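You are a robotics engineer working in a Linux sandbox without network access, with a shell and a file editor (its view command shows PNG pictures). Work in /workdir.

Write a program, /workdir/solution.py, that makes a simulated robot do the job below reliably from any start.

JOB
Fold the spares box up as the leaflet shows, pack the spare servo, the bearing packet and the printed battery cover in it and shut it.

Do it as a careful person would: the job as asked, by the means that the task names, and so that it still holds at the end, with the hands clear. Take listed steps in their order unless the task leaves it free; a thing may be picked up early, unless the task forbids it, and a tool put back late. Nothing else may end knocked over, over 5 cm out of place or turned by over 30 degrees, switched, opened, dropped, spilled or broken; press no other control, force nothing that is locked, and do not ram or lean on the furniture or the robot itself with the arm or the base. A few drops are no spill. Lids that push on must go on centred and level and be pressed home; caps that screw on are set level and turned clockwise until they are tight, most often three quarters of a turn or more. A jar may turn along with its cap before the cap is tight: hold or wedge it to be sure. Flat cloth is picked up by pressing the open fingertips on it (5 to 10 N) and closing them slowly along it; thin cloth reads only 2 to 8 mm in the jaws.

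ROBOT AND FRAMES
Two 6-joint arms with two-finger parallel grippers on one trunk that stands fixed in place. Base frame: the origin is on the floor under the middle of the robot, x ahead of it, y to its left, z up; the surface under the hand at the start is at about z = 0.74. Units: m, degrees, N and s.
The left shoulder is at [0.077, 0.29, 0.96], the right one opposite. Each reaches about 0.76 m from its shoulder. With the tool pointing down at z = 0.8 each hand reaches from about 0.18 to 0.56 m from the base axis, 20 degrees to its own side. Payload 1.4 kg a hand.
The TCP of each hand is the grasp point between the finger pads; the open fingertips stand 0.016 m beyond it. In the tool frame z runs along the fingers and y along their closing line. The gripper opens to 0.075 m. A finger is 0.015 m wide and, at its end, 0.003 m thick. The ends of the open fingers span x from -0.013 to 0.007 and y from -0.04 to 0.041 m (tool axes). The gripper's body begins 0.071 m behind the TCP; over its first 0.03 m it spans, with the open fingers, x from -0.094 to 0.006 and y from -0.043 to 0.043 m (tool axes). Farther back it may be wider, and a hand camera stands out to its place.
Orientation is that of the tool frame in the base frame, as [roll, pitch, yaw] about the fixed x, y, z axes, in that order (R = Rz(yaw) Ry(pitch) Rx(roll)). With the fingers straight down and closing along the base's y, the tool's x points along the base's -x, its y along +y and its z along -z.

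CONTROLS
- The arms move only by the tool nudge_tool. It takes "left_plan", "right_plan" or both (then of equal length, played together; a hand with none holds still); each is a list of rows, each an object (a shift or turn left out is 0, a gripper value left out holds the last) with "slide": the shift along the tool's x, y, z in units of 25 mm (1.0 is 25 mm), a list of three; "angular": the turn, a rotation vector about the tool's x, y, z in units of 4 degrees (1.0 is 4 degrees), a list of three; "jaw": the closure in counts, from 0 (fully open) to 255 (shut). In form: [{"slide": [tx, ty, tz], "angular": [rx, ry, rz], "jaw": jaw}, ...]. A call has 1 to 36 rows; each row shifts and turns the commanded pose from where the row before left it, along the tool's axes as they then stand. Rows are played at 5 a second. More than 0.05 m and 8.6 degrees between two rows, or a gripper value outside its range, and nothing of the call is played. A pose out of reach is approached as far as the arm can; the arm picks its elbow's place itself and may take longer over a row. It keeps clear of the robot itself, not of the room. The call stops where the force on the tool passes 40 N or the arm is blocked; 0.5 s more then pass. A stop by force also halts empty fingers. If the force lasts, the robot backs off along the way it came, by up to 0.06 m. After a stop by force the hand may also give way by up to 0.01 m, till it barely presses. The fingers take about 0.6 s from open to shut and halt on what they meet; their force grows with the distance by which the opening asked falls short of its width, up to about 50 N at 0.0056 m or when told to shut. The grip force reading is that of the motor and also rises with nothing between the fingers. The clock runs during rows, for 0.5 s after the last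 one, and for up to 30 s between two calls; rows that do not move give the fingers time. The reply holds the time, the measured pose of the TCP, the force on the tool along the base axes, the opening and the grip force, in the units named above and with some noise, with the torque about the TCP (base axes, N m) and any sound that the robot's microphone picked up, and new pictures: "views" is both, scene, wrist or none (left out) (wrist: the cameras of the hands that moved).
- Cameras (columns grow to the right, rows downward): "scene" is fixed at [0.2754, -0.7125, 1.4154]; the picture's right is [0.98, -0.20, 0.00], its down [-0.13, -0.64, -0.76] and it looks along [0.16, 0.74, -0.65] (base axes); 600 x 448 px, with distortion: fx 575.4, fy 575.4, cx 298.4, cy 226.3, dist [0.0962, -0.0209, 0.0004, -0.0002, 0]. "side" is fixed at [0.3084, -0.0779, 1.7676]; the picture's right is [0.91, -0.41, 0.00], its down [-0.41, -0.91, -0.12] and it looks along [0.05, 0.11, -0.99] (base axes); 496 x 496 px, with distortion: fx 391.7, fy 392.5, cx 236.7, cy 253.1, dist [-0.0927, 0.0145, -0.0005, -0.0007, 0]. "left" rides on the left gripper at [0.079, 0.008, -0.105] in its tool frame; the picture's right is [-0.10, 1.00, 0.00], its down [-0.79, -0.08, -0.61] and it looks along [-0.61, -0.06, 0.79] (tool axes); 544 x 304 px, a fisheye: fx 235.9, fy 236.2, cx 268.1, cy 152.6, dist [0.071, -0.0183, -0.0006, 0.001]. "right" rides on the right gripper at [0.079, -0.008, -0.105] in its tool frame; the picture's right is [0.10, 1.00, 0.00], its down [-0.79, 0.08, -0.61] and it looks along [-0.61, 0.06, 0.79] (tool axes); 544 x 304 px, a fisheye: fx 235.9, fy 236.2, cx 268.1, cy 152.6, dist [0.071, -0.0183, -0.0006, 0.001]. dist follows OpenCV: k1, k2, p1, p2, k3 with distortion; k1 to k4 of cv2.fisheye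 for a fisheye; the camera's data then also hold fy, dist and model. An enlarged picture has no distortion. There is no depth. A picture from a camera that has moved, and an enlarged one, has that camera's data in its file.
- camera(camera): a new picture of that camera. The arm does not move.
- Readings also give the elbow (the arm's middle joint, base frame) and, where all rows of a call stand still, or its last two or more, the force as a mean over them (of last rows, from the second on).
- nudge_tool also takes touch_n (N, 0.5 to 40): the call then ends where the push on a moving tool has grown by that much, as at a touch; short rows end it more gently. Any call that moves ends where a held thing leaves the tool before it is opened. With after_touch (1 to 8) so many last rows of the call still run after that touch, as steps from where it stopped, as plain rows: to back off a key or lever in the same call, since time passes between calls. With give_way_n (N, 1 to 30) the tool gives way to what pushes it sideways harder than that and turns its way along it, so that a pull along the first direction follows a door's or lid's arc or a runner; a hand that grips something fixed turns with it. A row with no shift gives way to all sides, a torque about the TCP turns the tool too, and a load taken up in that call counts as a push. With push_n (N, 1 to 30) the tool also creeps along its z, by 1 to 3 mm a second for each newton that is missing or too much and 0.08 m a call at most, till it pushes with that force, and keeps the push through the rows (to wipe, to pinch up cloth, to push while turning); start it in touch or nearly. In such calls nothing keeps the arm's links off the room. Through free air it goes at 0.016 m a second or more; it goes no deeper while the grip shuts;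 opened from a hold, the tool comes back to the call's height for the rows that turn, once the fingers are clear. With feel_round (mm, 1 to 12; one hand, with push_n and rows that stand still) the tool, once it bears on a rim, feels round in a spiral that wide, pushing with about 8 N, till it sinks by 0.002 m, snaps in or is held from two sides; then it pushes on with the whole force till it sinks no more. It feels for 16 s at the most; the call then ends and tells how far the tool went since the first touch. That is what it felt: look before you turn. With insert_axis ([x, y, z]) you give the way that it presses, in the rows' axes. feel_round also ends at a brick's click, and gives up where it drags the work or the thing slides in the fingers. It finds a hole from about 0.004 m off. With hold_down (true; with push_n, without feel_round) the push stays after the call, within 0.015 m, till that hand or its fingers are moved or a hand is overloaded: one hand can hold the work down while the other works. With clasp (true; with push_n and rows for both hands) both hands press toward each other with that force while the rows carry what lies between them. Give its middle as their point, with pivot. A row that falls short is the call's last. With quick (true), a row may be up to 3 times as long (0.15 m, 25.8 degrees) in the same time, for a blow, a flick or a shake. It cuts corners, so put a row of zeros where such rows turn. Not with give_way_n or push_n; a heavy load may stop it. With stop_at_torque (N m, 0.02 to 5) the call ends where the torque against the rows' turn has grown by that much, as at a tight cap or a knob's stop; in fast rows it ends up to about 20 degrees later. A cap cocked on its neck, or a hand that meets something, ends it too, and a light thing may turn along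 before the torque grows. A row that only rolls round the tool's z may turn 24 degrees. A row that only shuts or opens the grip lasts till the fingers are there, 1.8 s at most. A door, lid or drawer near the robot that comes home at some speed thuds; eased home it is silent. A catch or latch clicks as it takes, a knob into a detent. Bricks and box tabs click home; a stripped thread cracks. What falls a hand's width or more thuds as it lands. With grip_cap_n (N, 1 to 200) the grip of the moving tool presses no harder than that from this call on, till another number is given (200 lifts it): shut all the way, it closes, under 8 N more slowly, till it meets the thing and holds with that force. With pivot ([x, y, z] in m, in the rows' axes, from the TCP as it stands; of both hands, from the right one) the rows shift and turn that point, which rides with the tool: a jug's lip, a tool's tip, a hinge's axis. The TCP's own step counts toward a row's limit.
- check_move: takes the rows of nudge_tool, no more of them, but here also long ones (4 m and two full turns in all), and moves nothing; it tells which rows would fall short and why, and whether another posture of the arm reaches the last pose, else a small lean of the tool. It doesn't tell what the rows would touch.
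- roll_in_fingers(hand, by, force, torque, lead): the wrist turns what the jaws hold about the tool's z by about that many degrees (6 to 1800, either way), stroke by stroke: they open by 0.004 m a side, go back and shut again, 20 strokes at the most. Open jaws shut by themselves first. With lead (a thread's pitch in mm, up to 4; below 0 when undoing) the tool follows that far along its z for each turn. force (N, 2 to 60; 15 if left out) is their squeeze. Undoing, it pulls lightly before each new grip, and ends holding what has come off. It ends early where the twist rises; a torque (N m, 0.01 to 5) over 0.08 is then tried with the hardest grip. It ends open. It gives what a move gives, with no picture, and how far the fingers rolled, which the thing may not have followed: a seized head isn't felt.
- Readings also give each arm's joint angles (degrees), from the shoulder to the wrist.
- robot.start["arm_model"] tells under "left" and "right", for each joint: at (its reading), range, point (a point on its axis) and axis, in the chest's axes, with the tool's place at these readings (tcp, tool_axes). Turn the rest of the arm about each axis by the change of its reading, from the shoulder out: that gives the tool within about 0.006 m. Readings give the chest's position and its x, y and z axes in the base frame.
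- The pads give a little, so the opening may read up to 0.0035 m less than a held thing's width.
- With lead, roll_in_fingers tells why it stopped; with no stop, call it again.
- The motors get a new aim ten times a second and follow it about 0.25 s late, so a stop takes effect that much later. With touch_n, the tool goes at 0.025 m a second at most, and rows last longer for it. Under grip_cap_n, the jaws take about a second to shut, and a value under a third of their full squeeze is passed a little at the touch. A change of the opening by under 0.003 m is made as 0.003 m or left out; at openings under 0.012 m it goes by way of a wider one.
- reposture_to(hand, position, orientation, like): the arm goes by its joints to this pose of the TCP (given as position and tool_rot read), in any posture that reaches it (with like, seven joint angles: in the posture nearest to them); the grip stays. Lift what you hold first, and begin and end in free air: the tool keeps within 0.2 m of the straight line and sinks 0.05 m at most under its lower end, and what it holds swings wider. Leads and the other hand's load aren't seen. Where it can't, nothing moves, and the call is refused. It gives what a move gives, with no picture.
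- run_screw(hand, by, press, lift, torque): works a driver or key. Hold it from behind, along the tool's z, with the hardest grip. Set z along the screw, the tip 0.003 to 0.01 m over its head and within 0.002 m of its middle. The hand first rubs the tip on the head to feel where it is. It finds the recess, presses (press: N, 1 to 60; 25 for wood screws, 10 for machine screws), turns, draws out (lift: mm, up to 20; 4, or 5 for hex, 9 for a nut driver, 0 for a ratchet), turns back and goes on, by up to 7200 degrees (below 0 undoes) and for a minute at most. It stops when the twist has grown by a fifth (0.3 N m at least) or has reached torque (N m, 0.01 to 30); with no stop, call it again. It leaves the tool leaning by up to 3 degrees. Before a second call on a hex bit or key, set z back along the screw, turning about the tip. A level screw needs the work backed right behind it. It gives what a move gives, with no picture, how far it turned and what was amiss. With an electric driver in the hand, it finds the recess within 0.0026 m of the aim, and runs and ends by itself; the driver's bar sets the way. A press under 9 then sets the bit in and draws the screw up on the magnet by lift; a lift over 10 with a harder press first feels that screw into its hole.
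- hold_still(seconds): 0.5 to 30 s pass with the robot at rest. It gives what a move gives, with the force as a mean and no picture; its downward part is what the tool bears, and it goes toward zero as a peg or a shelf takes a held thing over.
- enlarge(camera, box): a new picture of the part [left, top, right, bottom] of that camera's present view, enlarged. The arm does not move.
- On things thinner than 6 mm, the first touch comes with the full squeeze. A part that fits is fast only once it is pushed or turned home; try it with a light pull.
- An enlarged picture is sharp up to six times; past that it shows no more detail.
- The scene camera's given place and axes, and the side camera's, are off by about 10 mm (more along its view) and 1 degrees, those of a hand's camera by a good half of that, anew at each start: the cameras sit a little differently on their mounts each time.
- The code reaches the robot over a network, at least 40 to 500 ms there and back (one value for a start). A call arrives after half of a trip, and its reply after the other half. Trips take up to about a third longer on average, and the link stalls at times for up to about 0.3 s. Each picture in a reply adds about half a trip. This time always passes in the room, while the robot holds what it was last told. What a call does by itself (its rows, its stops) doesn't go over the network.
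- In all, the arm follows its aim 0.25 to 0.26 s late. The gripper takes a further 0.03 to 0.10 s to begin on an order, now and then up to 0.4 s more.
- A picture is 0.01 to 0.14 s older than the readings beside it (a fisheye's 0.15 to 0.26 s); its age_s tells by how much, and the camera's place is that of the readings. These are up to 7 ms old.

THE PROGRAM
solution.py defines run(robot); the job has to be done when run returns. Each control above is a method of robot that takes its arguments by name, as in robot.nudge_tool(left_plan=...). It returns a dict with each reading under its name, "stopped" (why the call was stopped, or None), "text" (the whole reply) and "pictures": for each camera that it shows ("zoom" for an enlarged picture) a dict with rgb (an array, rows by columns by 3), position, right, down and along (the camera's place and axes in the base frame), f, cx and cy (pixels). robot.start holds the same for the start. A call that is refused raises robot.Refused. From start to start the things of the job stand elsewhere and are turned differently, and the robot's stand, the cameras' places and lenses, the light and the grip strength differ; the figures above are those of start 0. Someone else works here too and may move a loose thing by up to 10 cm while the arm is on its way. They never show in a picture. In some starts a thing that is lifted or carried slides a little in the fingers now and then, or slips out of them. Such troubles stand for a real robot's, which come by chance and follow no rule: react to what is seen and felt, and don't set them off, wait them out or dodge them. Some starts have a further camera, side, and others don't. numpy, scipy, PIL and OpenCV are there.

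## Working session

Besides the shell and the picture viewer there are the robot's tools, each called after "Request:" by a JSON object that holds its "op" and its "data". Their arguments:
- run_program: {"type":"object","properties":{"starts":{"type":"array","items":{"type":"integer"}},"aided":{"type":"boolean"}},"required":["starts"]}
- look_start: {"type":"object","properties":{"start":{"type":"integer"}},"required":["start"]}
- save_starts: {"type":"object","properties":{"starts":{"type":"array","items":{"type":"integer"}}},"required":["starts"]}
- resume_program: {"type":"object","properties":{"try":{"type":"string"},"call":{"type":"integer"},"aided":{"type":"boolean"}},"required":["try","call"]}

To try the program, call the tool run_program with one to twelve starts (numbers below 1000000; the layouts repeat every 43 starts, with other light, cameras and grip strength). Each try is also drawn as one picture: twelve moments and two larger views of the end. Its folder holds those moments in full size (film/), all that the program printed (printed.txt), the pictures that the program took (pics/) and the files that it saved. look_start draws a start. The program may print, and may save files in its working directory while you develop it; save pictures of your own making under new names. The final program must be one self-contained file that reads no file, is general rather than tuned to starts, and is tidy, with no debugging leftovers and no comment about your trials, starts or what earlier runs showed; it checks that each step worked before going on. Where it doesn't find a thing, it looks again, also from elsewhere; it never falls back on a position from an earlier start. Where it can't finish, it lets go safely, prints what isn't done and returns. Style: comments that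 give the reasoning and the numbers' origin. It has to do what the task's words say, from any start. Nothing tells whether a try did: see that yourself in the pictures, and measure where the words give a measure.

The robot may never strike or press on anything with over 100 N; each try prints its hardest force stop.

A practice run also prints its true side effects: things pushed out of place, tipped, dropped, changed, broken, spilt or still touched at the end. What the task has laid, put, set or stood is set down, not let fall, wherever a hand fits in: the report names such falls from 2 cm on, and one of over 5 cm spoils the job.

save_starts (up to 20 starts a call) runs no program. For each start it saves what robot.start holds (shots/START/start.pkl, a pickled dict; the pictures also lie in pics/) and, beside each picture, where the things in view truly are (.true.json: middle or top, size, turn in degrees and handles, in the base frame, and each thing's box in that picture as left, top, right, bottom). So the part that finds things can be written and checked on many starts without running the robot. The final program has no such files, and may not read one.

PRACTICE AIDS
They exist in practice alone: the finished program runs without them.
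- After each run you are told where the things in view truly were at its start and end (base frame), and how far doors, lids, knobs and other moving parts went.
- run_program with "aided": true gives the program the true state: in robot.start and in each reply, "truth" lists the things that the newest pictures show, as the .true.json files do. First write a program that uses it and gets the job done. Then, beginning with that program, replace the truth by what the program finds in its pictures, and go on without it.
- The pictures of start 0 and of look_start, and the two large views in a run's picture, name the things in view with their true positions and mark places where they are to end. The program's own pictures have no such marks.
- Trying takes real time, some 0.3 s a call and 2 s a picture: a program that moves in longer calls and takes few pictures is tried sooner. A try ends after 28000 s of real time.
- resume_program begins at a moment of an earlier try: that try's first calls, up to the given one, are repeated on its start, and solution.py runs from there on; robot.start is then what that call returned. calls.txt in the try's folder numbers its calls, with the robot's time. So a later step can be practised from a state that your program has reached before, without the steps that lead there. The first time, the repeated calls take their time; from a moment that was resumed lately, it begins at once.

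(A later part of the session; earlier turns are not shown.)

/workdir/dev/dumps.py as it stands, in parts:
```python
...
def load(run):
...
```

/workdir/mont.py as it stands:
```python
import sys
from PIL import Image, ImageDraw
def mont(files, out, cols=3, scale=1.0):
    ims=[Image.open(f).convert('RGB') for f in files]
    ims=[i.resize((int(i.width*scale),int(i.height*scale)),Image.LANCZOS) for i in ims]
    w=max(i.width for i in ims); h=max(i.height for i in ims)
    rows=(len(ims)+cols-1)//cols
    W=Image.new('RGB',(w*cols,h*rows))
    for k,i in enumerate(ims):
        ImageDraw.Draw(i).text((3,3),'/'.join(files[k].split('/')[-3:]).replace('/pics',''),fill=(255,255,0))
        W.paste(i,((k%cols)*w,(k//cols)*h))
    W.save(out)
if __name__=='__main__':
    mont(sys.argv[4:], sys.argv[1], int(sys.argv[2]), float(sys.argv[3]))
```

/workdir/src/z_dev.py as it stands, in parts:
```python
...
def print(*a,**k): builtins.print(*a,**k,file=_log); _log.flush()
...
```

```bash
cd /workdir; ./lg 210
```

```text
# runs/064_start0
 3 blank 0.68 | dbox[10 13 1.9]
 17 cal 1.00 | dbox[-6 -8.5 -1.2]
line 0
 20 found battery cover [ 364 -235] 6 score 0.92 err [0 -3] -1 z9 t0
 20 found servo [252 201] -92 score 0.78 err [-3 4] 0 z10 t0
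 20 found bearing packet [398 191] 93 score 0.97 err [-1 3] 0 z9 t0
== checkpoint cal call 20 t=74.4
 22 pressed | dbox[0 0 0] | L[ 8.5 109.8 0 ] lag[ 1 -2 2 -1 0 0] w0 g34 F[ 2 1 11] | R[ 6.6 -111.8 -1.3] lag[ 4 3 3 1 0 0] w0 g36 F[ 1 -2 10]
 23 slid | dbox[-36.6 27.2 12.4] | L[ -2.3 113.9 0.1] lag[ 9 -9 2 -2 -2 0] w0 g34 F[ 4 -2 7] | R[ 6.7 -107.5 -0.6] lag[10 -3 2 -1 -2 0] w0 g37 F[ 0 -4 10]
 26 LOOK | dbox[-1.6 1.7 -2.5]
== checkpoint placed call 26 t=95.1
 29 hold | dbox[0 0 0] | L[ 3.2 46.5 -3.4] lag[ 7 -7 3 -2 -1 0] w56 g0 F[-2 1 27]
 34 r 11 Rs=1 | dbox[0 0 0] | R[ 3.8 -72.4 61.2] lag[ -5 -26 -14 -6 2 -1] w75 g0 F[ 3 2 -2]
 39 r 7 Rs=46 | dbox[0 0 0] | R[ 0.5 -87.3 53.2] lag[ -1 -11 -6 -3 0 -1] w75 g1 F[ 1 -4 0]
 40 most Rbe=-75 Rfe=-72 Rs=163 | dbox[0 0 0] | R[ 1.6 -29.1 16.1] lag[-2 -4 -4 -1 0 0] w20 g0 F[ 0 -2 11]
 41 folded Rbe=-37 Rfe=-35 Rs=85 | dbox[0 0 0] | R[ 0.6 -103.2 101.6] lag[-1 2 0 0 0 0] w75 g0 F[-1 1 -2]
 46 LOOK right side,right front ear,right back ear Rbe=-37 Rfe=-35 Rs=85 | dbox[0 0 0]
 49 hold Rbe=-37 Rfe=-35 Rs=85 | dbox[1 0 0.5] | R[ 1.5 -49.1 -3.4] lag[ 7 9 3 2 -1 0] w57 g0 F[-2 -2 27]
 54 r 14 Rbe=-37 Rfe=-35 Rs=85 | dbox[1 0 0] | L[-0.1 72.6 57.5] lag[ 0 26 -10 6 0 1] w73 g0 F[ 1 0 -2]
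 59 r 14 Ls=1 Rbe=-37 Rfe=-35 Rs=85 | dbox[1 0 0] | L[-0.4 72.5 58.1] lag[ 1 26 -11 6 1 2] w73 g0 F[ 1 -1 -1]
 64 r 5 Ls=43 Rbe=-37 Rfe=-35 Rs=85 | dbox[1 0 0] | L[-0.8 90.4 51.6] lag[ 0 8 -4 2 1 1] w73 g1 F[2 4 2]
 65 most Lbe=-76 Lfe=-72 Ls=163 Rbe=-37 Rfe=-35 Rs=85 | dbox[1 0 0] | L[-0.7 31.6 16.1] lag[0 2 -4 0 0 0] w20 g0 F[0 2 11]
 66 folded Lbe=-37 Lfe=-36 Ls=86 Rbe=-37 Rfe=-35 Rs=85 | dbox[1 1 0] | L[ -1.6 99.8 101.9] lag[ 1 1 0 0 0 0] w75 g0 F[ 2 -2 -2]
 71 LOOK left side,left front ear,left back ear Lbe=-37 Lfe=-36 Ls=86 Rbe=-37 Rfe=-35 Rs=85 | dbox[1 1 0]
== checkpoint sides call 71 t=208.7
 75 wall Lbe?=-37 Lfe=-36 Ls=85 Rbe=-31 Rfe=-25 Rs=77 | dbox[ 1.3 -12 0.5] z1 t1 | R[-15.9 -91 20.2] lag[-1 10 3 4 1 0] w1 g50 F[ 2 2 18]
 79 turned bk=-1 Lbe=121 Lfe=-31 Ls=80 Rbe=-27 Rfe=-23 Rs=77 | dbox[ 0.3 -13 0.5] z2 t0 | L[41.2 58.6 30.4] lag[ 4 17 -3 3 0 1] w1 g50 F[-2 -3 1]
 81 ear bk=-1 Lbe=63 Lfe?=-31 Ls=77 Rbe=-27 Rfe=-22 Rs=78 | dbox[ -0.7 -13 0.5] z3 t1 | L[72.6 80.2 85.9] lag[ 2 -2 1 0 0 0] w24 g0 F[-2 1 -2]
 84 pinched bk=-1 Lbe=172 Lfe=-30 Ls=84 Rbe=-25 Rfe=-21 Rs=78 | dbox[ 0.3 -14 0.5] z3 t1 | L[17.8 87.1 27.2] lag[ 1 16 -1 4 0 -1] w8 g33 F[-1 -2 0]
 89 LOOK left back ear,left side Lbe=95 Lfe=-28 Ls=82 Rbe=-28 Rfe=-28 Rs=84 | dbox[ 2.1 -4 -0.3]
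 93 wall bk=1 Lbe=95 Lfe=-21 Ls=75 Rbe?=-28 Rfe?=-28 Rs=84 | dbox[-0.1 6 -1.1] z1 t1 | L[-17 93 19] lag[ 0 -7 4 -2 0 1] w1 g50 F[ 2 -1 17]
 97 turned bk=1 Lbe=95 Lfe=-19 Ls=74 Rbe=122 Rfe=-28 Rs=82 | dbox[-1.1 6 -1.9] z1 t1 | R[ 44.5 -59.9 26.4] lag[ 3 -8 1 -1 -1 0] w1 g51 F[0 2 -1]
 99 ear bk=1 Lbe=95 Lfe=-18 Ls=74 Rbe=63 Rfe?=-28 Rs=79 | dbox[-1.1 6 -1.9] z1 t1 | R[ 78.2 -71.1 86.4] lag[0 0 1 0 0 0] w24 g0 F[ 1 0 -2]
102 pinched bk=1 Lbe=95 Lfe=-18 Ls=74 Rbe=172 Rfe=-29 Rs=86 | dbox[-0.1 5 -1.4] z2 t1 | R[ 20.2 -84.5 25.5] lag[0 -9 1 -2 0 1] w8 g37 F[-1 1 0]
107 LOOK right back ear,right side Lbe=95 Lfe=-27 Lw?=1 Ls=80 Rbe=94 Rfe=-29 Rs=80 | dbox[4 2.1 0 ] z1 t0
111 wall Lbe=95 Lfe=-27 Lw=1 Ls=89 Rbe=94 Rfe?=-29 Rs=80 | dbox[2 1 0.3] z2 t1 | L[-4.5 85.7 22.8] lag[ 3 -1 1 0 0 0] w1 g50 F[-2 2 0]
115 LOOK Lbe=95 Lfe=-27 Lw?=1 Ls=87 Rbe=94 Rfe=-28 Rs=80 | dbox[ 1.5 -0.5 0.1] z1 t0
118 hold Lbe=95 Lfe=-27 Lw=1 Ls=86 Rbe=94 Rfe?=-28 Rs=80 | dbox[0 0 0] | L[107.1 44.3 -1.9] lag[ 5 -4 2 -1 -1 0] w30 g0 F[ 0 0 26]
122 turned bk=1 Lbe=95 Lfe?=-27 Lw=1 Ls=86 Rbe=94 Rfe=59 Rs=82 | dbox[0 0 0] z1 t1 | R[-83.1 -46.1 28.8] lag[ 1 -4 0 -1 0 0] w1 g51 F[ 0 1 -2]
124 ear Lbe=95 Lfe?=-27 Lw=1 Ls=86 Rbe=94 Rfe=21 Rs=79 | dbox[0 0 0] | R[-100.3 -77.1 90.8] lag[ 1 -2 -3 -1 0 0] w24 g0 F[-1 1 -2]
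128 turned Lbe=95 Lfe?=-27 Lw=1 Ls=86 Rbe=94 Rfe=163 Rs=80 | dbox[0 0 0] | R[-20.1 -78 22.7] lag[ 1 -1 2 -1 0 -2] w1 g50 F[ 4 2 0]
130 ear Lbe=95 Lfe?=-27 Lw=1 Ls=86 Rbe=94 Rfe=87 Rs=79 | dbox[0 0 0] | R[-61.5 -59.2 90.4] lag[0 0 0 0 0 0] w24 g0 F[ 1 2 -1]
136 LOOK right front ear,right side Lbe=95 Lfe=-27 Lw?=1 Ls=86 Rbe=94 Rfe=87 Rs=79 | dbox[0 0 0]
139 hold Lbe=95 Lfe?=-27 Lw=1 Ls=86 Rbe=94 Rfe=87 Rs=79 | dbox[0 0 0] | R[106.1 -46.1 -1.7] lag[ 6 6 2 1 -1 1] w30 g0 F[-1 -1 26]
143 turned Lbe?=95 Lfe=60 Lw?=1 Ls=82 Rbe=94 Rfe=87 Rw=1 Rs=79 | dbox[0 0 0] z1 t0 | L[-83.2 45.4 28.4] lag[ 1 5 0 1 0 0] w1 g50 F[ 2 -1 -3]
145 ear Lbe=95 Lfe=22 Lw?=1 Ls=80 Rbe=94 Rfe?=87 Rw=1 Rs=79 | dbox[0 0 0] | L[-101.3 70.3 86.4] lag[ 2 -1 0 0 0 0] w25 g0 F[0 0 -1]
149 turned bk=-1 Lbe=95 Lfe=163 Lw?=1 Ls=80 Rbe=94 Rfe=87 Rw=1 Rs=79 | dbox[-1 0 0] | L[-16.2 75.8 20.3] lag[-2 4 5 1 0 3] w1 g44 F[ 5 -2 -1]
151 ear Lbe=95 Lfe=87 Lw?=1 Ls=79 Rbe=94 Rfe=87 Rw=1 Rs=79 | dbox[-1 0 0] | L[-61.8 51 87.3] lag[ 1 -2 0 0 0 0] w24 g0 F[-2 0 -1]
157 LOOK left front ear,left side Lbe=95 Lfe=87 Lw?=1 Ls=79 Rbe=94 Rfe=87 Rw?=1 Rs=79 | dbox[0 0 0]
== checkpoint ears call 157 t=457.8
161 wall bk=-1 Lbe=95 Lfe=87 Lw=1 Ls=87 Rbe=94 Rfe=87 Rw?=1 Rs=88 | dbox[3 0.1 0 ] z1 t1 | L[-3.6 86.5 23.4] lag[ 1 0 1 0 0 0] w1 g50 F[-3 2 0] | R[ -2.2 -86.7 23.4] lag[-1 0 1 0 0 0] w1 g50 F[-4 -2 1]
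162 tipped bk=-2 fr=75 Lbe=95 Lfe=88 Lw=1 Ls=86 Rbe=94 Rfe=89 Rw?=1 Rs=89 top=1 | dbox[41 -1.1 1.1] z60 t75 | L[-21.8 85.8 65.4] lag[ 3 3 1 1 0 1] w1 g50 F[ 0 -1 4] | R[-23.5 -84.8 65.1] lag[ 2 0 2 0 0 0] w1 g5
166 LOOK front,left side,right side fr?=35 Lbe=95 Lfe=86 Lw?=1 Ls=87 Rbe=94 Rfe=86 Rw?=1 Rs=87 top?=1 | dbox[ 2 -1 0]
== checkpoint tipped call 166 t=482.9
170 wall fr=35 Lbe=95 Lfe=89 Lw?=1 Ls=92 Rbe=94 Rfe=86 Rw?=1 Rs=87 top=1 | dbox[1 2 0.3] | L[0 83.9 20.6] lag[-1 -1 3 0 0 0] w1 g50 F[-4 2 11]
 NOTE 171 None ["right hand out of reach, approached as far as the arm can: row 17 (row 17: the arm would meet the robot's body; short by 0.01 m and 0.0 degrees)"]
 BACK OFF <run_path>.Stopped: out of reach ['attempt', 'act', '<lambda>', 'roll_front', 'move']
180 LOOK front,top,inner,left side,right side fr?=35 Lbe=87 Lfe=87 Lw?=1 Ls=87 Rbe?=93 Rfe=86 Rw?=1 Rs=87 top?=1 | dbox[13.9 3.3 1.1]
184 wall fr=35 Lbe=87 Lfe=87 Lw?=1 Ls=89 Rbe=93 Rfe=86 Rw?=1 Rs=87 top=1 | dbox[1 1 0] z1 t0 | L[-2.4 85.8 23.5] lag[ 1 -1 0 0 0 0] w1 g50 F[-2 2 0]
188 LOOK fr?=35 Lbe=87 Lfe=87 Lw?=1 Ls=87 Rbe=93 Rfe=86 Rw?=1 Rs=87 top?=1 | dbox[-0.5 0.4 0.1]
192 wall fr=35 Lbe=87 Lfe=89 Lw?=1 Ls=92 Rbe=93 Rfe=86 Rw?=1 Rs=86 top=1 | dbox[0.9 3 0.3] | L[-0.7 84.2 20.4] lag[ 0 -2 4 0 0 0] w1 g50 F[-4 3 10]
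 NOTE 193 None ["right hand out of reach, approached as far as the arm can: row 17 (row 17: the arm would meet the robot's body; short by 0.019 m and 0.0 degrees)"]
 BACK OFF <run_path>.Stopped: out of reach ['attempt', 'act', '<lambda>', 'roll_front', 'move']
202 LOOK front,top,inner,left side,right side fr?=35 Lbe=86 Lfe=87 Lw?=1 Ls=87 Rbe=93 Rfe=86 Rw?=1 Rs=86 top?=1 | dbox[0.9 3 0.3]
206 wall fr=35 Lbe=86 Lfe=89 Lw?=1 Ls=92 Rbe=93 Rfe=86 Rw?=1 Rs=86 top=1 | dbox[-0.1 4 0 ] | L[ 0.3 84 20.3] lag[0 -3 4 -1 0 0] w1 g50 F[-5 4 12]
 NOTE 207 None ["right hand out of reach, approached as far as the arm can: row 17 (row 17: the arm would meet the robot's body; short by 0.013 m and 0.0 degrees)"]
 BACK OFF <run_path>.Stopped: out of reach ['attempt', 'act', '<lambda>', 'roll_front', 'move']
216 LOOK front,top,inner,left side,right side fr?=35 Lbe=86 Lfe=87 Lw?=1 Ls=87 Rbe?=93 Rfe=86 Rw?=1 Rs=86 top?=1 | dbox[17.9 6.4 1.6]
FAILED the front and inner did not stay folded
# runs/064_start7
 3 blank 0.72 | dbox[ -3 -13 -1.1]
 17 cal 0.94 | dbox[-2.6 6.8 1.5]
line 0
 20 found battery cover [ 268 -233] 170 score 0.87 err [ 1 -1] 0 z9 t0
 20 found servo [203 132] 96 score 0.75 err [ 0 0] 1 z11 t5
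 20 found bearing packet [331 205] 6 score 0.90 err [-1 -2] 0 z11 t0
== checkpoint cal call 20 t=73.1
 23 found servo [206 130] 96 score 0.70 err [ 3 -2] 1 z11 t5
 24 draw servo [205.9 129.7] -> [242 132] | dbox[ 0 0 0]
 33 pressed | dbox[ 0 0 0] | L[-178.6 61.7 21.8] lag[ 0 -2 -2 0 0 0] w0 g46 F[0 -2 12]
 34 slid | dbox[ 0 0 0] | L[-138.5 62.4 21.8] lag[-4 -1 -2 0 1 0] w0 g46 F[-3 1 9]
 38 found servo [245 130] 94 score 0.76 err [ 4 -3] 0 z12 t0
 42 grip | dbox[ 0 0 0] | L[-143.1 60.6 2.7] lag[ 4 -2 2 0 -1 0] w40 g14 F[1 0 2]
 42 shift servo [245.1 129.5] -> [386 126] | dbox[ 0 0 0]
 46 set down | dbox[ 0 0 0] | L[-1.6 52.7 2.8] lag[ 3 -1 2 0 -1 0] w40 g14 F[ 2 -1 2]
 51 found servo [384 126] 92 score 0.76 err [ 3 -1] 2 z12 t0
 54 found bearing packet [332 206] 6 score 0.91 err [ 0 -1] 0 z11 t0
 58 grip | dbox[-1 0 0] | L[-54 132.4 2.1] lag[ 5 1 3 0 -1 0] w56 g11 F[0 1 1]
 58 shift bearing packet [332.1 206.1] -> [452 138] | dbox[-1 0 0]
 62 set down | dbox[-1 0 0] | L[64.9 60.5 2.7] lag[ 4 2 2 0 -1 0] w56 g11 F[1 1 3]
 67 found bearing packet [447 140] 2 score 0.93 err [0 1] 2 z11 t0
 70 LOOK | dbox[-1 0 0]
 72 pressed | dbox[0 0 0] | L[ 5 107.8 -0.9] lag[ 5 0 2 0 0 0] w0 g46 F[ 1 0 11] | R[ 7.4 -109.8 0.8] lag[ 3 2 1 0 0 0] w0 g46 F[ 0 -1 11]
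 73 slid | dbox[-55.9 -72.6 0 ] | L[ 3.2 103 0 ] lag[16 3 2 1 -3 0] w0 g46 F[1 4 8] | R[ 2.8 -120.3 0.2] lag[10 11 1 2 -2 0] w0 g46 F[3 4 8]
 76 LOOK | dbox[-6.3 2.6 1.5]
 79 found servo [328 51] 92 score 0.74 err [ 4 -3] 2 z12 t0
 79 draw servo [328.4 50.8] -> [302 48] | dbox[0 0 0]
 86 pressed | dbox[0 0 0] | L[-2 49.4 20.6] lag[ 3 -1 -1 0 0 0] w0 g42 F[ 2 -1 10]
 87 slid | dbox[0 0 0] | L[-36.4 47.9 21 ] lag[11 -2 -1 0 -2 0] w0 g41 F[ 4 -1 8]
 91 found servo [295 48] 92 score 0.75 err [ 4 -5] 2 z12 t0
 95 grip | dbox[0 0 0] | L[-35.5 48 2.8] lag[ 3 -2 2 0 0 0] w40 g12 F[0 0 3]
 95 shift servo [294.9 47.5] -> [290 174] | dbox[0 0 0]
 99 set down | dbox[0 0 0] | L[-38.2 174.9 2.5] lag[ 4 -2 2 -1 0 0] w40 g13 F[0 0 1]
104 found servo [283 181] 177 score 0.78 err [-3 3] -3 z10 t0
107 found bearing packet [390 65] 0 score 0.94 err [0 -1] 0 z11 t0
112 grip | dbox[0 1 0] | L[59.2 63.5 0.9] lag[ 4 -3 4 -1 0 0] w38 g16 F[ 0 0 2]
112 shift bearing packet [390.1 65.3] -> [410 174] | dbox[0 1 0]
116 set down | dbox[0 1 0] | L[ 82.6 172.2 2.6] lag[ 3 -4 2 0 0 0] w38 g17 F[0 0 1]
121 found bearing packet [411 177] 0 score 0.96 err [-2 0] 0 z9 t0
124 LOOK | dbox[0 1 0]
== checkpoint placed call 124 t=251.8
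127 hold | dbox[0 -1 0] | L[ 1.7 49 -4 ] lag[ 9 -8 4 -2 -1 0] w56 g0 F[-1 2 27]
132 r 13 Rs=1 | dbox[ 1 -1 0] | R[ 1.2 -71.4 58.3] lag[ -1 -26 -11 -6 1 -1] w75 g0 F[ 0 1 -1]
137 r 6 Rs=42 | dbox[ 1 -1 0] | R[ -0.2 -88.7 51.3] lag[-1 -9 -4 -2 0 0] w75 g0 F[0 -3 0]
138 most Rbe=-74 Rfe=-72 Rs=163 | dbox[ 1 -1 0] | R[ -1.3 -29.9 16.6] lag[ 0 -2 -5 -1 -1 0] w20 g0 F[0 -2 10]
139 folded Rbe=-36 Rfe=-35 Rs=85 | dbox[ 1 -1 0] | R[ -0.8 -101.3 100.6] lag[0 1 1 0 0 0] w75 g0 F[ 2 1 -2]
144 LOOK right side,right front ear,right back ear Rbe=-36 Rfe=-35 Rs=85 | dbox[ 1 -1 0]
147 hold Rbe=-36 Rfe=-35 Rs=85 | dbox[0 0 0] | R[ 2 -44.5 -1.3] lag[ 8 5 1 1 -1 0] w56 g0 F[-3 -2 28]
152 r 11 Rbe=-36 Rfe=-35 Rs=85 | dbox[ 1 0 0] | L[ 0.4 72.3 60.6] lag[ -2 26 -13 6 2 1] w74 g0 F[ 3 -1 -2]
157 r 12 Ls=1 Rbe=-36 Rfe=-35 Rs=85 | dbox[ 1 0 0] | L[-0.3 73.3 59.7] lag[ -1 25 -12 6 1 1] w74 g0 F[ 2 -2 -1]
162 r 9 Ls=50 Rbe=-36 Rfe=-35 Rs=85 | dbox[ 1 0 0] | L[-3.5 83.7 54.1] lag[ 2 15 -7 3 0 1] w74 g1 F[ 0 2 0]
163 most Lbe=-74 Lfe=-72 Ls=163 Rbe=-36 Rfe=-35 Rs=85 | dbox[ 1 0 0] | L[-2.5 31.4 15.1] lag[ 1 2 -3 0 0 0] w21 g0 F[ 0 2 10]
164 folded Lbe=-36 Lfe=-35 Ls=85 Rbe=-36 Rfe=-35 Rs=85 | dbox[ 1 0 0] | L[ -3.5 99.6 101.8] lag[ 2 2 0 0 0 0] w75 g0 F[ 0 0 -1]
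169 LOOK left side,left front ear,left back ear Lbe=-36 Lfe=-35 Ls=85 Rbe=-36 Rfe=-35 Rs=85 | dbox[ 1 0 0]
== checkpoint sides call 169 t=361.0
173 wall Lbe?=-36 Lfe?=-35 Ls=84 Rbe=-21 Rfe=-16 Rs=78 | dbox[ 0.5 -18 0 ] | R[-14.1 -90 18 ] lag[-1 15 5 4 1 0] w1 g59 F[ 2 0 17]
177 turned fr=1 Lbe=121 Lfe=-23 Ls=78 Rbe=-19 Rfe=-18 Rs=77 | dbox[ -1.4 -15 -0.8] z1 t0 | L[41.7 55.8 32.5] lag[ 3 23 -6 4 0 1] w1 g60 F[-1 -4 1]
179 ear fr=1 Lbe=63 Lfe?=-23 Ls=76 Rbe=-20 Rfe=-16 Rs=77 | dbox[ -1.4 -15 0 ] z2 t1 | L[74.9 83 85.8] lag[ 1 0 1 0 0 0] w24 g0 F[ 2 -2 -2]
182 pinched fr=1 Lbe=172 Lfe=-26 Ls=83 Rbe=-19 Rfe=-16 Rs=77 | dbox[ -0.4 -15 0 ] z3 t1 | L[18.7 85.9 28.9] lag[0 18 -3 4 0 -1] w8 g23 F[ 3 -6 0]
187 LOOK left back ear,left side Lbe=96 Lfe=-26 Ls=81 Rbe=-28 Rfe=-25 Rs=83 | dbox[ 1.8 -7 -1.1]
191 wall bk=1 Lbe=96 Lfe=-21 Ls=75 Rbe?=-28 Rfe?=-25 Rs=83 | dbox[-0.8 7 -0.8] z1 t1 | L[-17.5 91.6 19.4] lag[ 2 -6 4 -2 0 0] w1 g60 F[ 4 -1 17]
195 turned bk=1 Lbe=96 Lfe=-18 Ls=74 Rbe=122 Rfe=-25 Rs=82 | dbox[-2.8 6.1 -1.9] z1 t1 | R[ 43 -55.3 28.3] lag[ 6 -12 -1 -3 -1 -1] w1 g60 F[0 3 0]
197 ear bk=1 Lbe=96 Lfe=-18 Ls=74 Rbe=63 Rfe?=-25 Rs=78 | dbox[-2.8 6.1 -1.9] z1 t1 | R[ 77.7 -73.9 85.7] lag[ 2 1 2 0 0 0] w24 g0 F[ 2 2 -2]
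200 pinched bk=1 Lbe=96 Lfe=-18 Ls=74 Rbe=172 Rfe=-26 Rs=84 | dbox[-2.8 6.1 -1.9] z1 t1 | R[ 22.5 -85.5 25.4] lag[ 1 -9 1 -2 0 0] w9 g3 F[0 2 0]
205 LOOK right back ear,right side Lbe=96 Lfe=-26 Ls=80 Rbe=93 Rfe=-26 Rs=80 | dbox[ 0.1 2 -0.8] z1 t0
209 wall Lbe=96 Lfe?=-26 Ls=80 Rbe=93 Rfe=-25 Rs=89 | dbox[ 2.9 -3.1 -0.3] z2 t1 | R[ -4.9 -84.4 22.9] lag[ 2 1 1 0 0 0] w1 g60 F[-3 -2 0]
213 LOOK Lbe=96 Lfe=-26 Ls=80 Rbe=93 Rfe=-25 Rs=86 | dbox[ 3.6 -1.5 -0.7] z1 t0
216 hold Lbe=96 Lfe?=-26 Lw=1 Ls=80 Rbe=93 Rfe?=-25 Rs=86 | dbox[0 0 0] z1 t1 | L[105 42.6 -1.5] lag[ 7 -3 2 -1 -1 0] w30 g0 F[-2 1 26]
220 turned Lbe=96 Lfe?=-26 Lw=1 Ls=83 Rbe=93 Rfe=60 Rs=82 | dbox[0 0 0.3] | R[-83 -44 27.7] lag[ 0 -6 1 -2 0 -1] w1 g60 F[ 2 2 -5]
222 ear Lbe=96 Lfe?=-26 Lw=1 Ls=83 Rbe=93 Rfe=22 Rs=79 | dbox[0 0 0.3] | R[-99.8 -70.3 86.8] lag[ 0 0 0 0 0 0] w24 g0 F[-2 -1 -2]
226 turned bk=-2 fr=1 Lbe=96 Lfe?=-26 Lw=1 Ls=84 lid=1 Rbe=93 Rfe=163 Rs=79 | dbox[-3.9 2.1 -1.9] | R[-13.4 -74.5 20 ] lag[ 1 -7 5 -2 0 -2] w1 g60 F[ 5 3 -2]
228 ear Lbe=96 Lfe?=-26 Lw=1 Ls=84 Rbe=93 Rfe=85 Rs=77 | dbox[-3.9 2.1 -1.9] | R[-56.5 -54.6 86.6] lag[ 0 0 1 0 0 0] w24 g0 F[-1 -2 -2]
234 LOOK right front ear,right side Lbe=96 Lfe=-26 Lw?=1 Ls=84 Rbe=93 Rfe=85 Rs=77 | dbox[-2.9 2.1 -1.9]
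237 hold Lbe=96 Lfe?=-26 Lw=1 Ls=84 Rbe=93 Rfe=85 Rs=77 | dbox[0 0 0] | R[105.3 -42.9 -1.6] lag[ 7 3 2 1 -1 0] w30 g0 F[-3 -2 26]
241 turned Lbe?=96 Lfe=59 Lw?=1 Ls=82 Rbe=93 Rfe=85 Rw=1 Rs=77 | dbox[0 0 0] | L[-84 43.5 28.7] lag[ 2 7 0 2 0 0] w1 g60 F[ 1 -2 -2]
243 ear Lbe=96 Lfe=21 Lw?=1 Ls=81 Rbe=93 Rfe?=85 Rw=1 Rs=77 | dbox[0 0 0] | L[-101 71.6 86.1] lag[ 2 2 1 0 0 0] w24 g0 F[ 0 0 -1]
247 turned bk=-1 fr=1 Lbe=96 Lfe=164 Lw?=1 Ls=80 lid=1 Rbe=92 Rfe=85 Rw=1 Rs=77 | dbox[-2.1 -1.9 1.1] | L[-15.7 75.6 21.4] lag[ 1 6 4 2 0 1] w1 g51 F[ 5 -2 0]
249 ear Lbe=96 Lfe=85 Lw?=1 Ls=78 Rbe=92 Rfe=85 Rw=1 Rs=77 | dbox[-2.1 -1.9 1.1] | L[-60.1 55.3 88.2] lag[ 1 1 1 0 0 0] w24 g0 F[ 2 -1 -1]
255 LOOK left front ear,left side Lbe=96 Lfe=85 Lw?=1 Ls=78 Rbe=92 Rfe=85 Rw?=1 Rs=77 | dbox[-2.1 -1.9 1.1]
== checkpoint ears call 255 t=601.3
259 wall bk=-1 Lbe=96 Lfe=85 Lw?=1 Ls=87 Rbe=92 Rfe=85 Rw=1 Rs=88 | dbox[ 1.9 -2.1 -0.8] z1 t0 | L[-5 86 22.8] lag[ 2 3 1 0 0 0] w1 g60 F[-1 0 0] | R[ -3.3 -84.2 21.4] lag[ 2 -1 3 0 0 0] w1 g59 F[-3 -2 2]
260 tipped bk=-2 fr=75 in=1 Lbe=96 Lfe=88 Lw?=1 Ls=88 Rbe=92 Rfe=88 Rw=1 Rs=86 top=1 | dbox[37 1 -1.6] z60 t75 | L[-22.4 83.9 61.9] lag[ 4 0 5 0 -1 0] w1 g60 F[ 0 0 2] | R[-17.9 -85.4 64.4] lag[ 4 -4 2 -1 -1 -1
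264 LOOK front,left side,right side fr?=35 in?=1 Lbe=96 Lfe=86 Lw?=1 Ls=86 Rbe=92 Rfe=86 Rw?=1 Rs=87 top?=1 | dbox[ 0.9 -2 -1.1]
== checkpoint tipped call 264 t=625.7
268 wall fr=35 in=1 Lbe=96 Lfe=89 Lw?=1 Ls=92 Rbe=92 Rfe=86 Rw?=1 Rs=86 top=1 | dbox[-1 0 -0.3] | L[-2.7 83.8 20.1] lag[ 3 1 4 0 0 0] w1 g60 F[-4 2 12]
 NOTE 269 None ["right hand out of reach, approached as far as the arm can: row 15 (row 15: the arm would meet the robot's body; short by 0.007 m and 0.0 degrees)"]
 BACK OFF <run_path>.Stopped: out of reach ['attempt', 'act', '<lambda>', 'roll_front', 'move']
278 LOOK front,top,inner,left side,right side fr?=35 in?=1 Lbe=91 Lfe=87 Lw?=1 Ls=86 Rbe=92 Rfe=86 Rw?=1 Rs=86 top?=1 | dbox[-1.1 -3 -0.8]
282 wall fr=34 in=1 Lbe=91 Lfe=89 Lw?=1 Ls=92 Rbe=92 Rfe=86 Rw?=1 Rs=86 top=1 | dbox[-1 1 -0.3] | L[-1.5 83 22.1] lag[ 2 1 2 0 0 0] w1 g60 F[-5 3 12]
 NOTE 283 None ["right hand out of reach, approached as far as the arm can: row 15 (row 15: the arm would meet the robot's body; short by 0.009 m and 0.0 degrees)"]
 BACK OFF <run_path>.Stopped: out of reach ['attempt', 'act', '<lambda>', 'roll_front', 'move']
292 LOOK front,top,inner,left side,right side fr?=34 in?=1 Lbe=91 Lfe=87 Lw?=1 Ls=86 Rbe=92 Rfe=86 Rw?=1 Rs=86 top?=1 | dbox[-1 1 -0.3]
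296 wall fr=34 in=1 Lbe=91 Lfe=89 Lw=1 Ls=92 Rbe=92 Rfe=86 Rw?=1 Rs=86 top=1 | dbox[ 0 0 -0.8] | L[-2.3 84 20.9] lag[ 1 1 3 0 0 0] w1 g60 F[-6 2 13]
 NOTE 297 None ["right hand out of reach, approached as far as the arm can: row 15 (row 15: the arm would meet the robot's body; short by 0.012 m and 0.0 degrees)"]
 BACK OFF <run_path>.Stopped: out of reach ['attempt', 'act', '<lambda>', 'roll_front', 'move']
306 LOOK front,top,inner,left side,right side fr?=34 in=1 Lbe?=90 Lfe=87 Lw?=1 Ls=86 Rbe=92 Rfe=86 Rw?=1 Rs=86 top?=1 | dbox[ 0 0 -0.8]
FAILED the front and inner did not stay folded
# runs/064_start9
 3 blank 0.81 | dbox[8 3 1.1]
 17 cal 1.00 | dbox[-1.4 4.7 0.4]
line 0
 20 found battery cover [ 487 -186] 154 score 0.83 err [ 0 -1] 3 z9 t0
 20 found servo [410 224] -4 score 0.81 err [ 1 0] -1 z11 t3
 20 found bearing packet [694 119] 7 score 0.93 err [-2 2] 0 z9 t0
== checkpoint cal call 20 t=73.6
 23 found servo [409 222] -4 score 0.80 err [ 1 -2] -1 z11 t3
 27 grip | dbox[0 0 0] | L[-136 143.6 1 ] lag[ 4 -2 4 0 -1 0] w41 g12 F[0 -1 2]
 27 shift servo [409.1 222.2] -> [410 234] | dbox[0 0 0]
 31 set down | dbox[0 0 0] | L[-138.7 155.3 2.5] lag[ 2 -2 2 0 0 0] w41 g11 F[ 0 0 0]
 36 found servo [412 232] 0 score 0.80 err [ 1 -2] 1 z10 t0
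 39 LOOK | dbox[0 0 0]
 41 pressed | dbox[0 0 0] | L[ 6.6 106.7 1.4] lag[ 4 0 0 0 -1 0] w0 g41 F[-3 2 13] | R[ 9.8 -111.1 0.4] lag[ 1 3 1 0 0 0] w0 g41 F[ 2 -1 9]
 NOTE 42 None ["left hand out of reach, approached as far as the arm can: row 29 (row 29: the arm would meet the robot's body; short by 0.004 m and 0.0 degrees)"]
 BACK OFF <run_path>.Stopped: out of reach ['attempt', 'slide', 'drag', 'slide', 'play', 'move']
 NOTE 44 None ["left hand out of reach, approached as far as the arm can: row 1 (row 1: the arm would meet the robot's body; short by 0.013 m and 0.0 degrees)"]
 51 LOOK | dbox[-134.2 -31.2 22.7]
 55 found battery cover [ 488 -184] 154 score 0.85 err [1 1] 3 z9 t0
 59 grip | dbox[0 0 0] | R[ 160.7 -183.4 0 ] lag[ 2 1 5 0 0 0] w44 g10 F[-2 -1 0]
 59 shift battery cover [ 487.6 -184 ] -> [ 452 -192] | dbox[0 0 0]
 63 set down | dbox[0 0 0] | R[ 125 -190.9 2.5] lag[ 2 -1 2 0 0 0] w44 g10 F[ 1 -1 1]
 68 found battery cover [ 449 -191] 84 score 0.90 err [ 1 -2] -3 z9 t0
 71 LOOK | dbox[0 0 0]
== checkpoint placed call 71 t=183.9
 NOTE 74 stopped in row 3 (left hand): the force on the tool passed its limit at 45 N (the readings are from after the stop); the commanded pose is now the measured one []
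 BACK OFF <run_path>.Stopped: stopped in row 3 (left hand): the force on the tool passed its limit at 45 N (the readings are from after the stop); the commanded pose is now the measured one ['attempt', 'act', '
 83 LOOK right side,right front ear,right back ear Ls=1 | dbox[0 -1 0.3]
 86 found battery cover [ 448 -189] 86 score 0.89 err [ 0 -1] -2 z9 t0
 90 grip Ls?=1 | dbox[0 0 0] | R[ 120 -188.2 0.4] lag[ 2 -1 5 0 0 0] w44 g11 F[ 0 0 1]
 90 shift battery cover [ 448.2 -189.4] -> [ 446 -192] Ls?=1 | dbox[0 0 0]
 94 set down Ls?=1 | dbox[0 0 0] | R[ 118.9 -192 3.6] lag[ 1 0 1 0 0 0] w44 g11 F[0 -1 1]
 99 found battery cover [ 443 -194] 88 score 0.89 err [ 1 -3] -1 z9 t0
102 LOOK Ls=1 | dbox[0 0 0]
105 hold Ls=1 | dbox[0 0 0] | L[ 1.8 47.1 -2.4] lag[ 8 -7 2 -2 -1 0] w56 g0 F[-6 6 35]
110 r 13 Ls=1 | dbox[0 0 0] | R[ 3.1 -71.3 59.8] lag[ -4 -27 -12 -6 2 -1] w75 g0 F[0 1 -1]
115 r 12 Ls=1 | dbox[ 1 0 0] | R[ 3.2 -71.5 60.7] lag[ -5 -27 -13 -6 2 -1] w75 g0 F[ 4 1 0]
120 r 13 Ls=1 | dbox[ 1 0 0] | R[ 2.8 -72.1 59.3] lag[ -5 -26 -12 -6 2 -2] w75 g0 F[ 2 1 0]
125 r 14 Ls=1 | dbox[ 1 0 0] | R[ 2.1 -70.8 58.2] lag[ -4 -28 -11 -6 2 -1] w75 g0 F[ 2 1 -1]
130 r 13 Ls=1 | dbox[ 1 -1 0] | R[ 3 -70.8 59.4] lag[ -5 -27 -12 -6 2 -1] w75 g0 F[ 2 1 -1]
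135 r 14 Ls=1 | dbox[ 2 -1 0] | R[ 2.9 -68.6 59.1] lag[ -6 -29 -12 -6 2 -2] w75 g0 F[2 1 0]
142 LOOK right side,right front ear,right back ear Ls=1 | dbox[ 1 -1 0]
145 hold Ls=1 | dbox[ 1 0 0] | L[-0.9 46.7 -3.4] lag[10 -7 3 -2 -1 0] w57 g0 F[-5 3 34]
150 r 12 Ls=1 | dbox[ 1 0 0] | R[ 3.8 -71 60.1] lag[ -6 -27 -13 -6 2 -2] w75 g0 F[ 2 1 0]
155 r 14 Ls=1 | dbox[ 1 0 0.5] | R[ 2.3 -69.9 58.5] lag[ -5 -28 -11 -6 2 -1] w75 g0 F[ 3 1 0]
160 r 15 Ls=1 | dbox[ 1 0 0.5] | R[ 2.5 -70.3 58.1] lag[ -5 -28 -11 -6 2 -1] w75 g0 F[ 3 1 -1]
165 r 15 Ls=1 | dbox[ 2 -1 0.5] | R[ 1.9 -69.3 57.9] lag[ -6 -28 -10 -6 2 -2] w75 g0 F[ 2 2 -1]
170 r 15 Ls=1 | dbox[ 2 -1 0.5] | R[ 3.1 -68.6 58.4] lag[ -7 -29 -11 -6 2 -2] w75 g0 F[ 1 1 -1]
175 r 14 Ls=1 | dbox[ 2 -1 0.8] | R[ 2.5 -68.8 59.4] lag[ -7 -29 -12 -6 2 -1] w75 g0 F[ 2 0 -1]
182 LOOK right side,right front ear,right back ear Ls=1 | dbox[ 2 -1 0.8]
FAILED the right side did not stay folded
```

```bash
cd /workdir; ls runs/064_start9 runs/064_start9/film | head -40; sed -n '72,76p;103,112p' runs/064_start9/calls.txt | cut -c1-200; grep -n "def roll_front" -A22 src_old/c_steps.py | sed -n '14,24p'; grep -h "resumed\|checkpoint" runs/038*/log.txt | head; python3 - <<'E'
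import pickle,glob
for f in glob.glob('runs/03[4-8]*/ck_*.pkl'):
    try:
        d=pickle.load(open(f,'rb'))[0]; print(f,d['box'][:3,3])
    except Exception as e: print(f,e)
E
```

```text
runs/064_start9:
calls.txt
ck_cal.pkl
ck_placed.pkl
dump.pkl
film
film.png
log.txt
pics
printed.txt
solution.py

runs/064_start9/film:
00_0s.png
01_18s.png
02_43s.png
03_74s.png
04_98s.png
05_123s.png
06_157s.png
07_189s.png
08_236s.png
09_281s.png
10_350s.png
11_407s.png
72 189.1 s nudge_tool
73 190.7 s nudge_tool
74 192.1 s nudge_tool
75 193.8 s nudge_tool
76 195.4 s nudge_tool
103 251.7 s nudge_tool
104 253.3 s nudge_tool
105 255.4 s nudge_tool
106 257.5 s nudge_tool
107 259.0 s nudge_tool
108 261.4 s nudge_tool
109 263.0 s nudge_tool
110 265.1 s nudge_tool
111 266.5 s nudge_tool
112 267.8 s nudge_tool
242-                           push=(push * c if c > 0 else 0, -push * s))
243-
244-        self.move({arm: [far_tip(-168, 110, 0, 10, 10), far_tip(-168, 54, 0, 10, 10)]}, step=20, turn=7)
245-        self.note('before', arm)
246-        self.move({arm: [far_tip(-141, 62, 0, 12, 15), far_tip(-111, 88, 0, 12, push=(1, 0)),
247-                         far_tip(-88, 100, 0, 12, push=(1.5, 0)), rolled(0, 44)]}, step=7)
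248-        self.note('raised', arm)
249-        for first in (0, 30, 60, 90, 120):
250-            self.move({arm: [rolled(a, np.interp(a, (60, 150), (44, 38))) for a in (first + 10, first + 20, first + 30)]}, step=4)
251-            self.note(f'roll {first + 30}', arm)
== checkpoint front call 161 t=None
runs/035_start6/ck_tipped.pkl [375.   0. 740.]
runs/035_start6/ck_front.pkl [377.56904768   4.48455586 740.        ]
runs/038_start6/ck_front.pkl [376.55633763   3.49742955 740.        ]
runs/036_start6/ck_front.pkl [376.55633763   3.49742955 740.        ]
runs/034_start6/ck_back.pkl [364.64686254  10.65035923 740.        ]
runs/034_start6/ck_sides.pkl [364.65965441  11.65027741 740.        ]
runs/034_start6/ck_ears.pkl [364.64686254  10.65035923 740.        ]
runs/037_start6/ck_front.pkl [376.54354576   2.49751136 740.        ]
```

View /workdir/runs/064_start9/film.png

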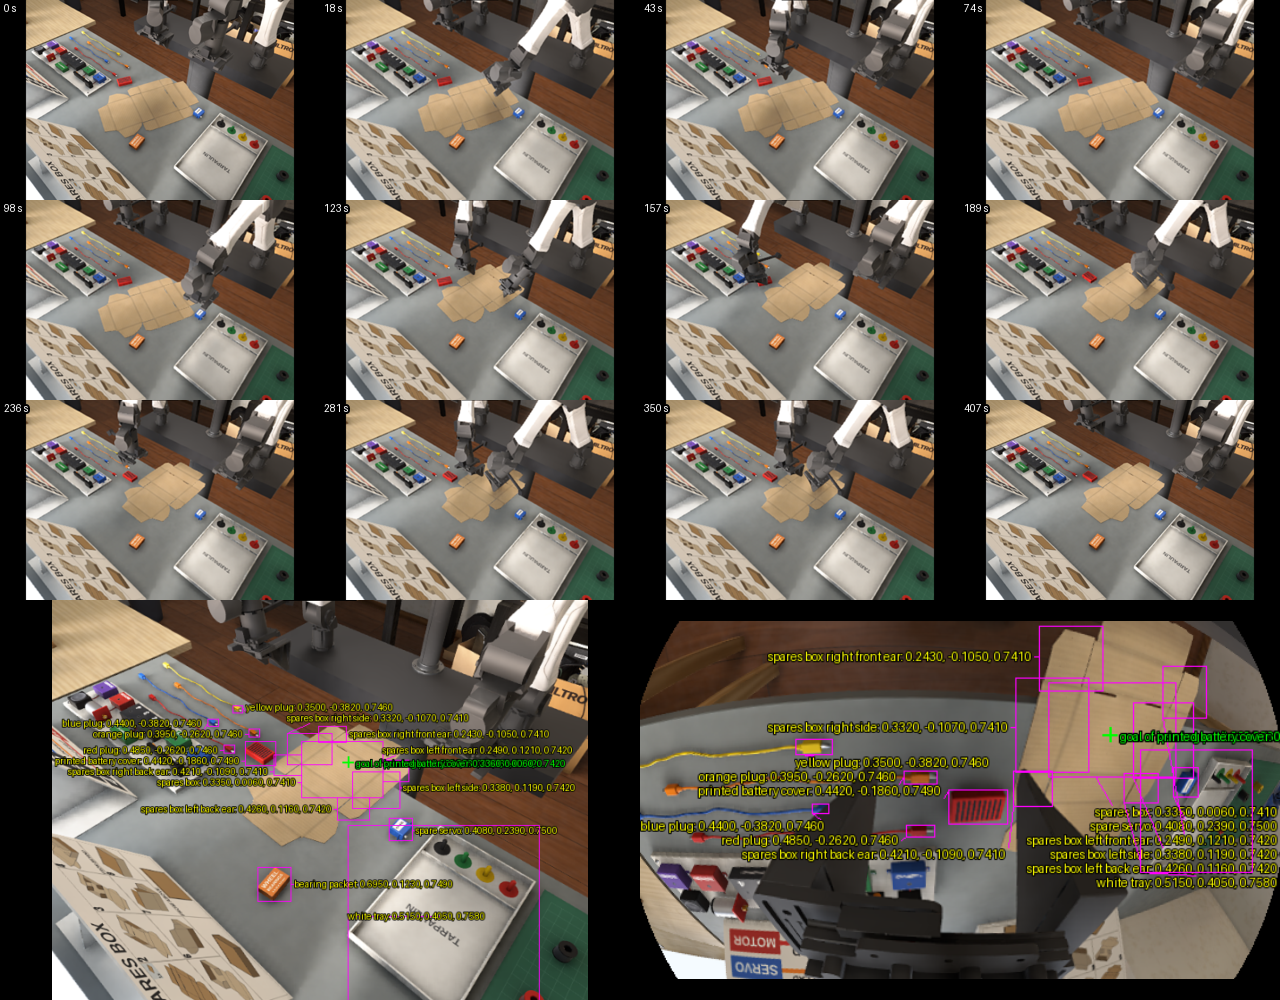

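```bash
cd /workdir; python3 - <<'E'
import pickle,numpy as np
np.set_printoptions(precision=1,suppress=True,linewidth=200)
for s in (0,7,9):
    d,l,r=pickle.load(open(f'runs/064_start{s}/ck_placed.pkl','rb'))
    print(s,'X',d['X'][:3,3],np.degrees(np.arctan2(d['X'][1,0],d['X'][0,0])).round(1),'box',d['box'][:3,3])
    for a in (l,r): print('  ',a['name'],'off',a['offset'],'mount',a['mount'][:3,3],'q',a['q'],'sh',a['points'][0])
E
python3 mont.py /tmp/a.png 2 1.0 runs/064_start9/film/05_123s.png runs/064_start9/film/09_281s.png
```

```text
0 X [5.4 0.9 0. ] 1.2 box [333.4   1.7 740. ]
   left off [-0.5 -0.3  0.5 -0.8  1.9 -2.7] mount [-1.1 -3.1  3.1] q [  0.1   2.9 116.7  60.8  78.    1.9] sh [ 59.9 299.9 918.9]
   right off [ 1.8  0.2 -0.1 -3.3  0.9 -1.3] mount [-0.5  1.4 -1.6] q [ -2.5   2.1 117.8  63.   79.2   0.6] sh [  59.9 -300.1  918.9]
7 X [0.6 3.  0. ] -1.5 box [328.8   3.6 740. ]
   left off [ 0.4  0.  -0.1 -1.8 -2.2 -2.2] mount [-1.2 -2.1  1.7] q [ -1.    1.8 118.   62.   82.5   1.6] sh [ 59.8 299.8 919.2]
   right off [-1.3 -0.2  0.8 -0.1 -0.3  0.4] mount [ 1.  -5.2 13.1] q [  0.9   2.3 117.2  59.6  80.6  -0.6] sh [  59.8 -300.2  919.2]
9 X [ 1.1 -1.8  0. ] -0.4 box [333.2   5.1 740. ]
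   left off [ 0.3  0.6 -0.7 -0.3 -0.6  0.1] mount [ 4.7  3.2 13.3] q [  2.    8.3 113.2  71.   88.8   2.7] sh [ 60.  300.  919.1]
   right off [ 0.7 -0.3  0.6 -1.2  3.2 -0.5] mount [ 2.1  3.1 -1.1] q [ -0.9   2.6 116.8  61.   77.2   0.5] sh [  60.  -300.   919.1]
```

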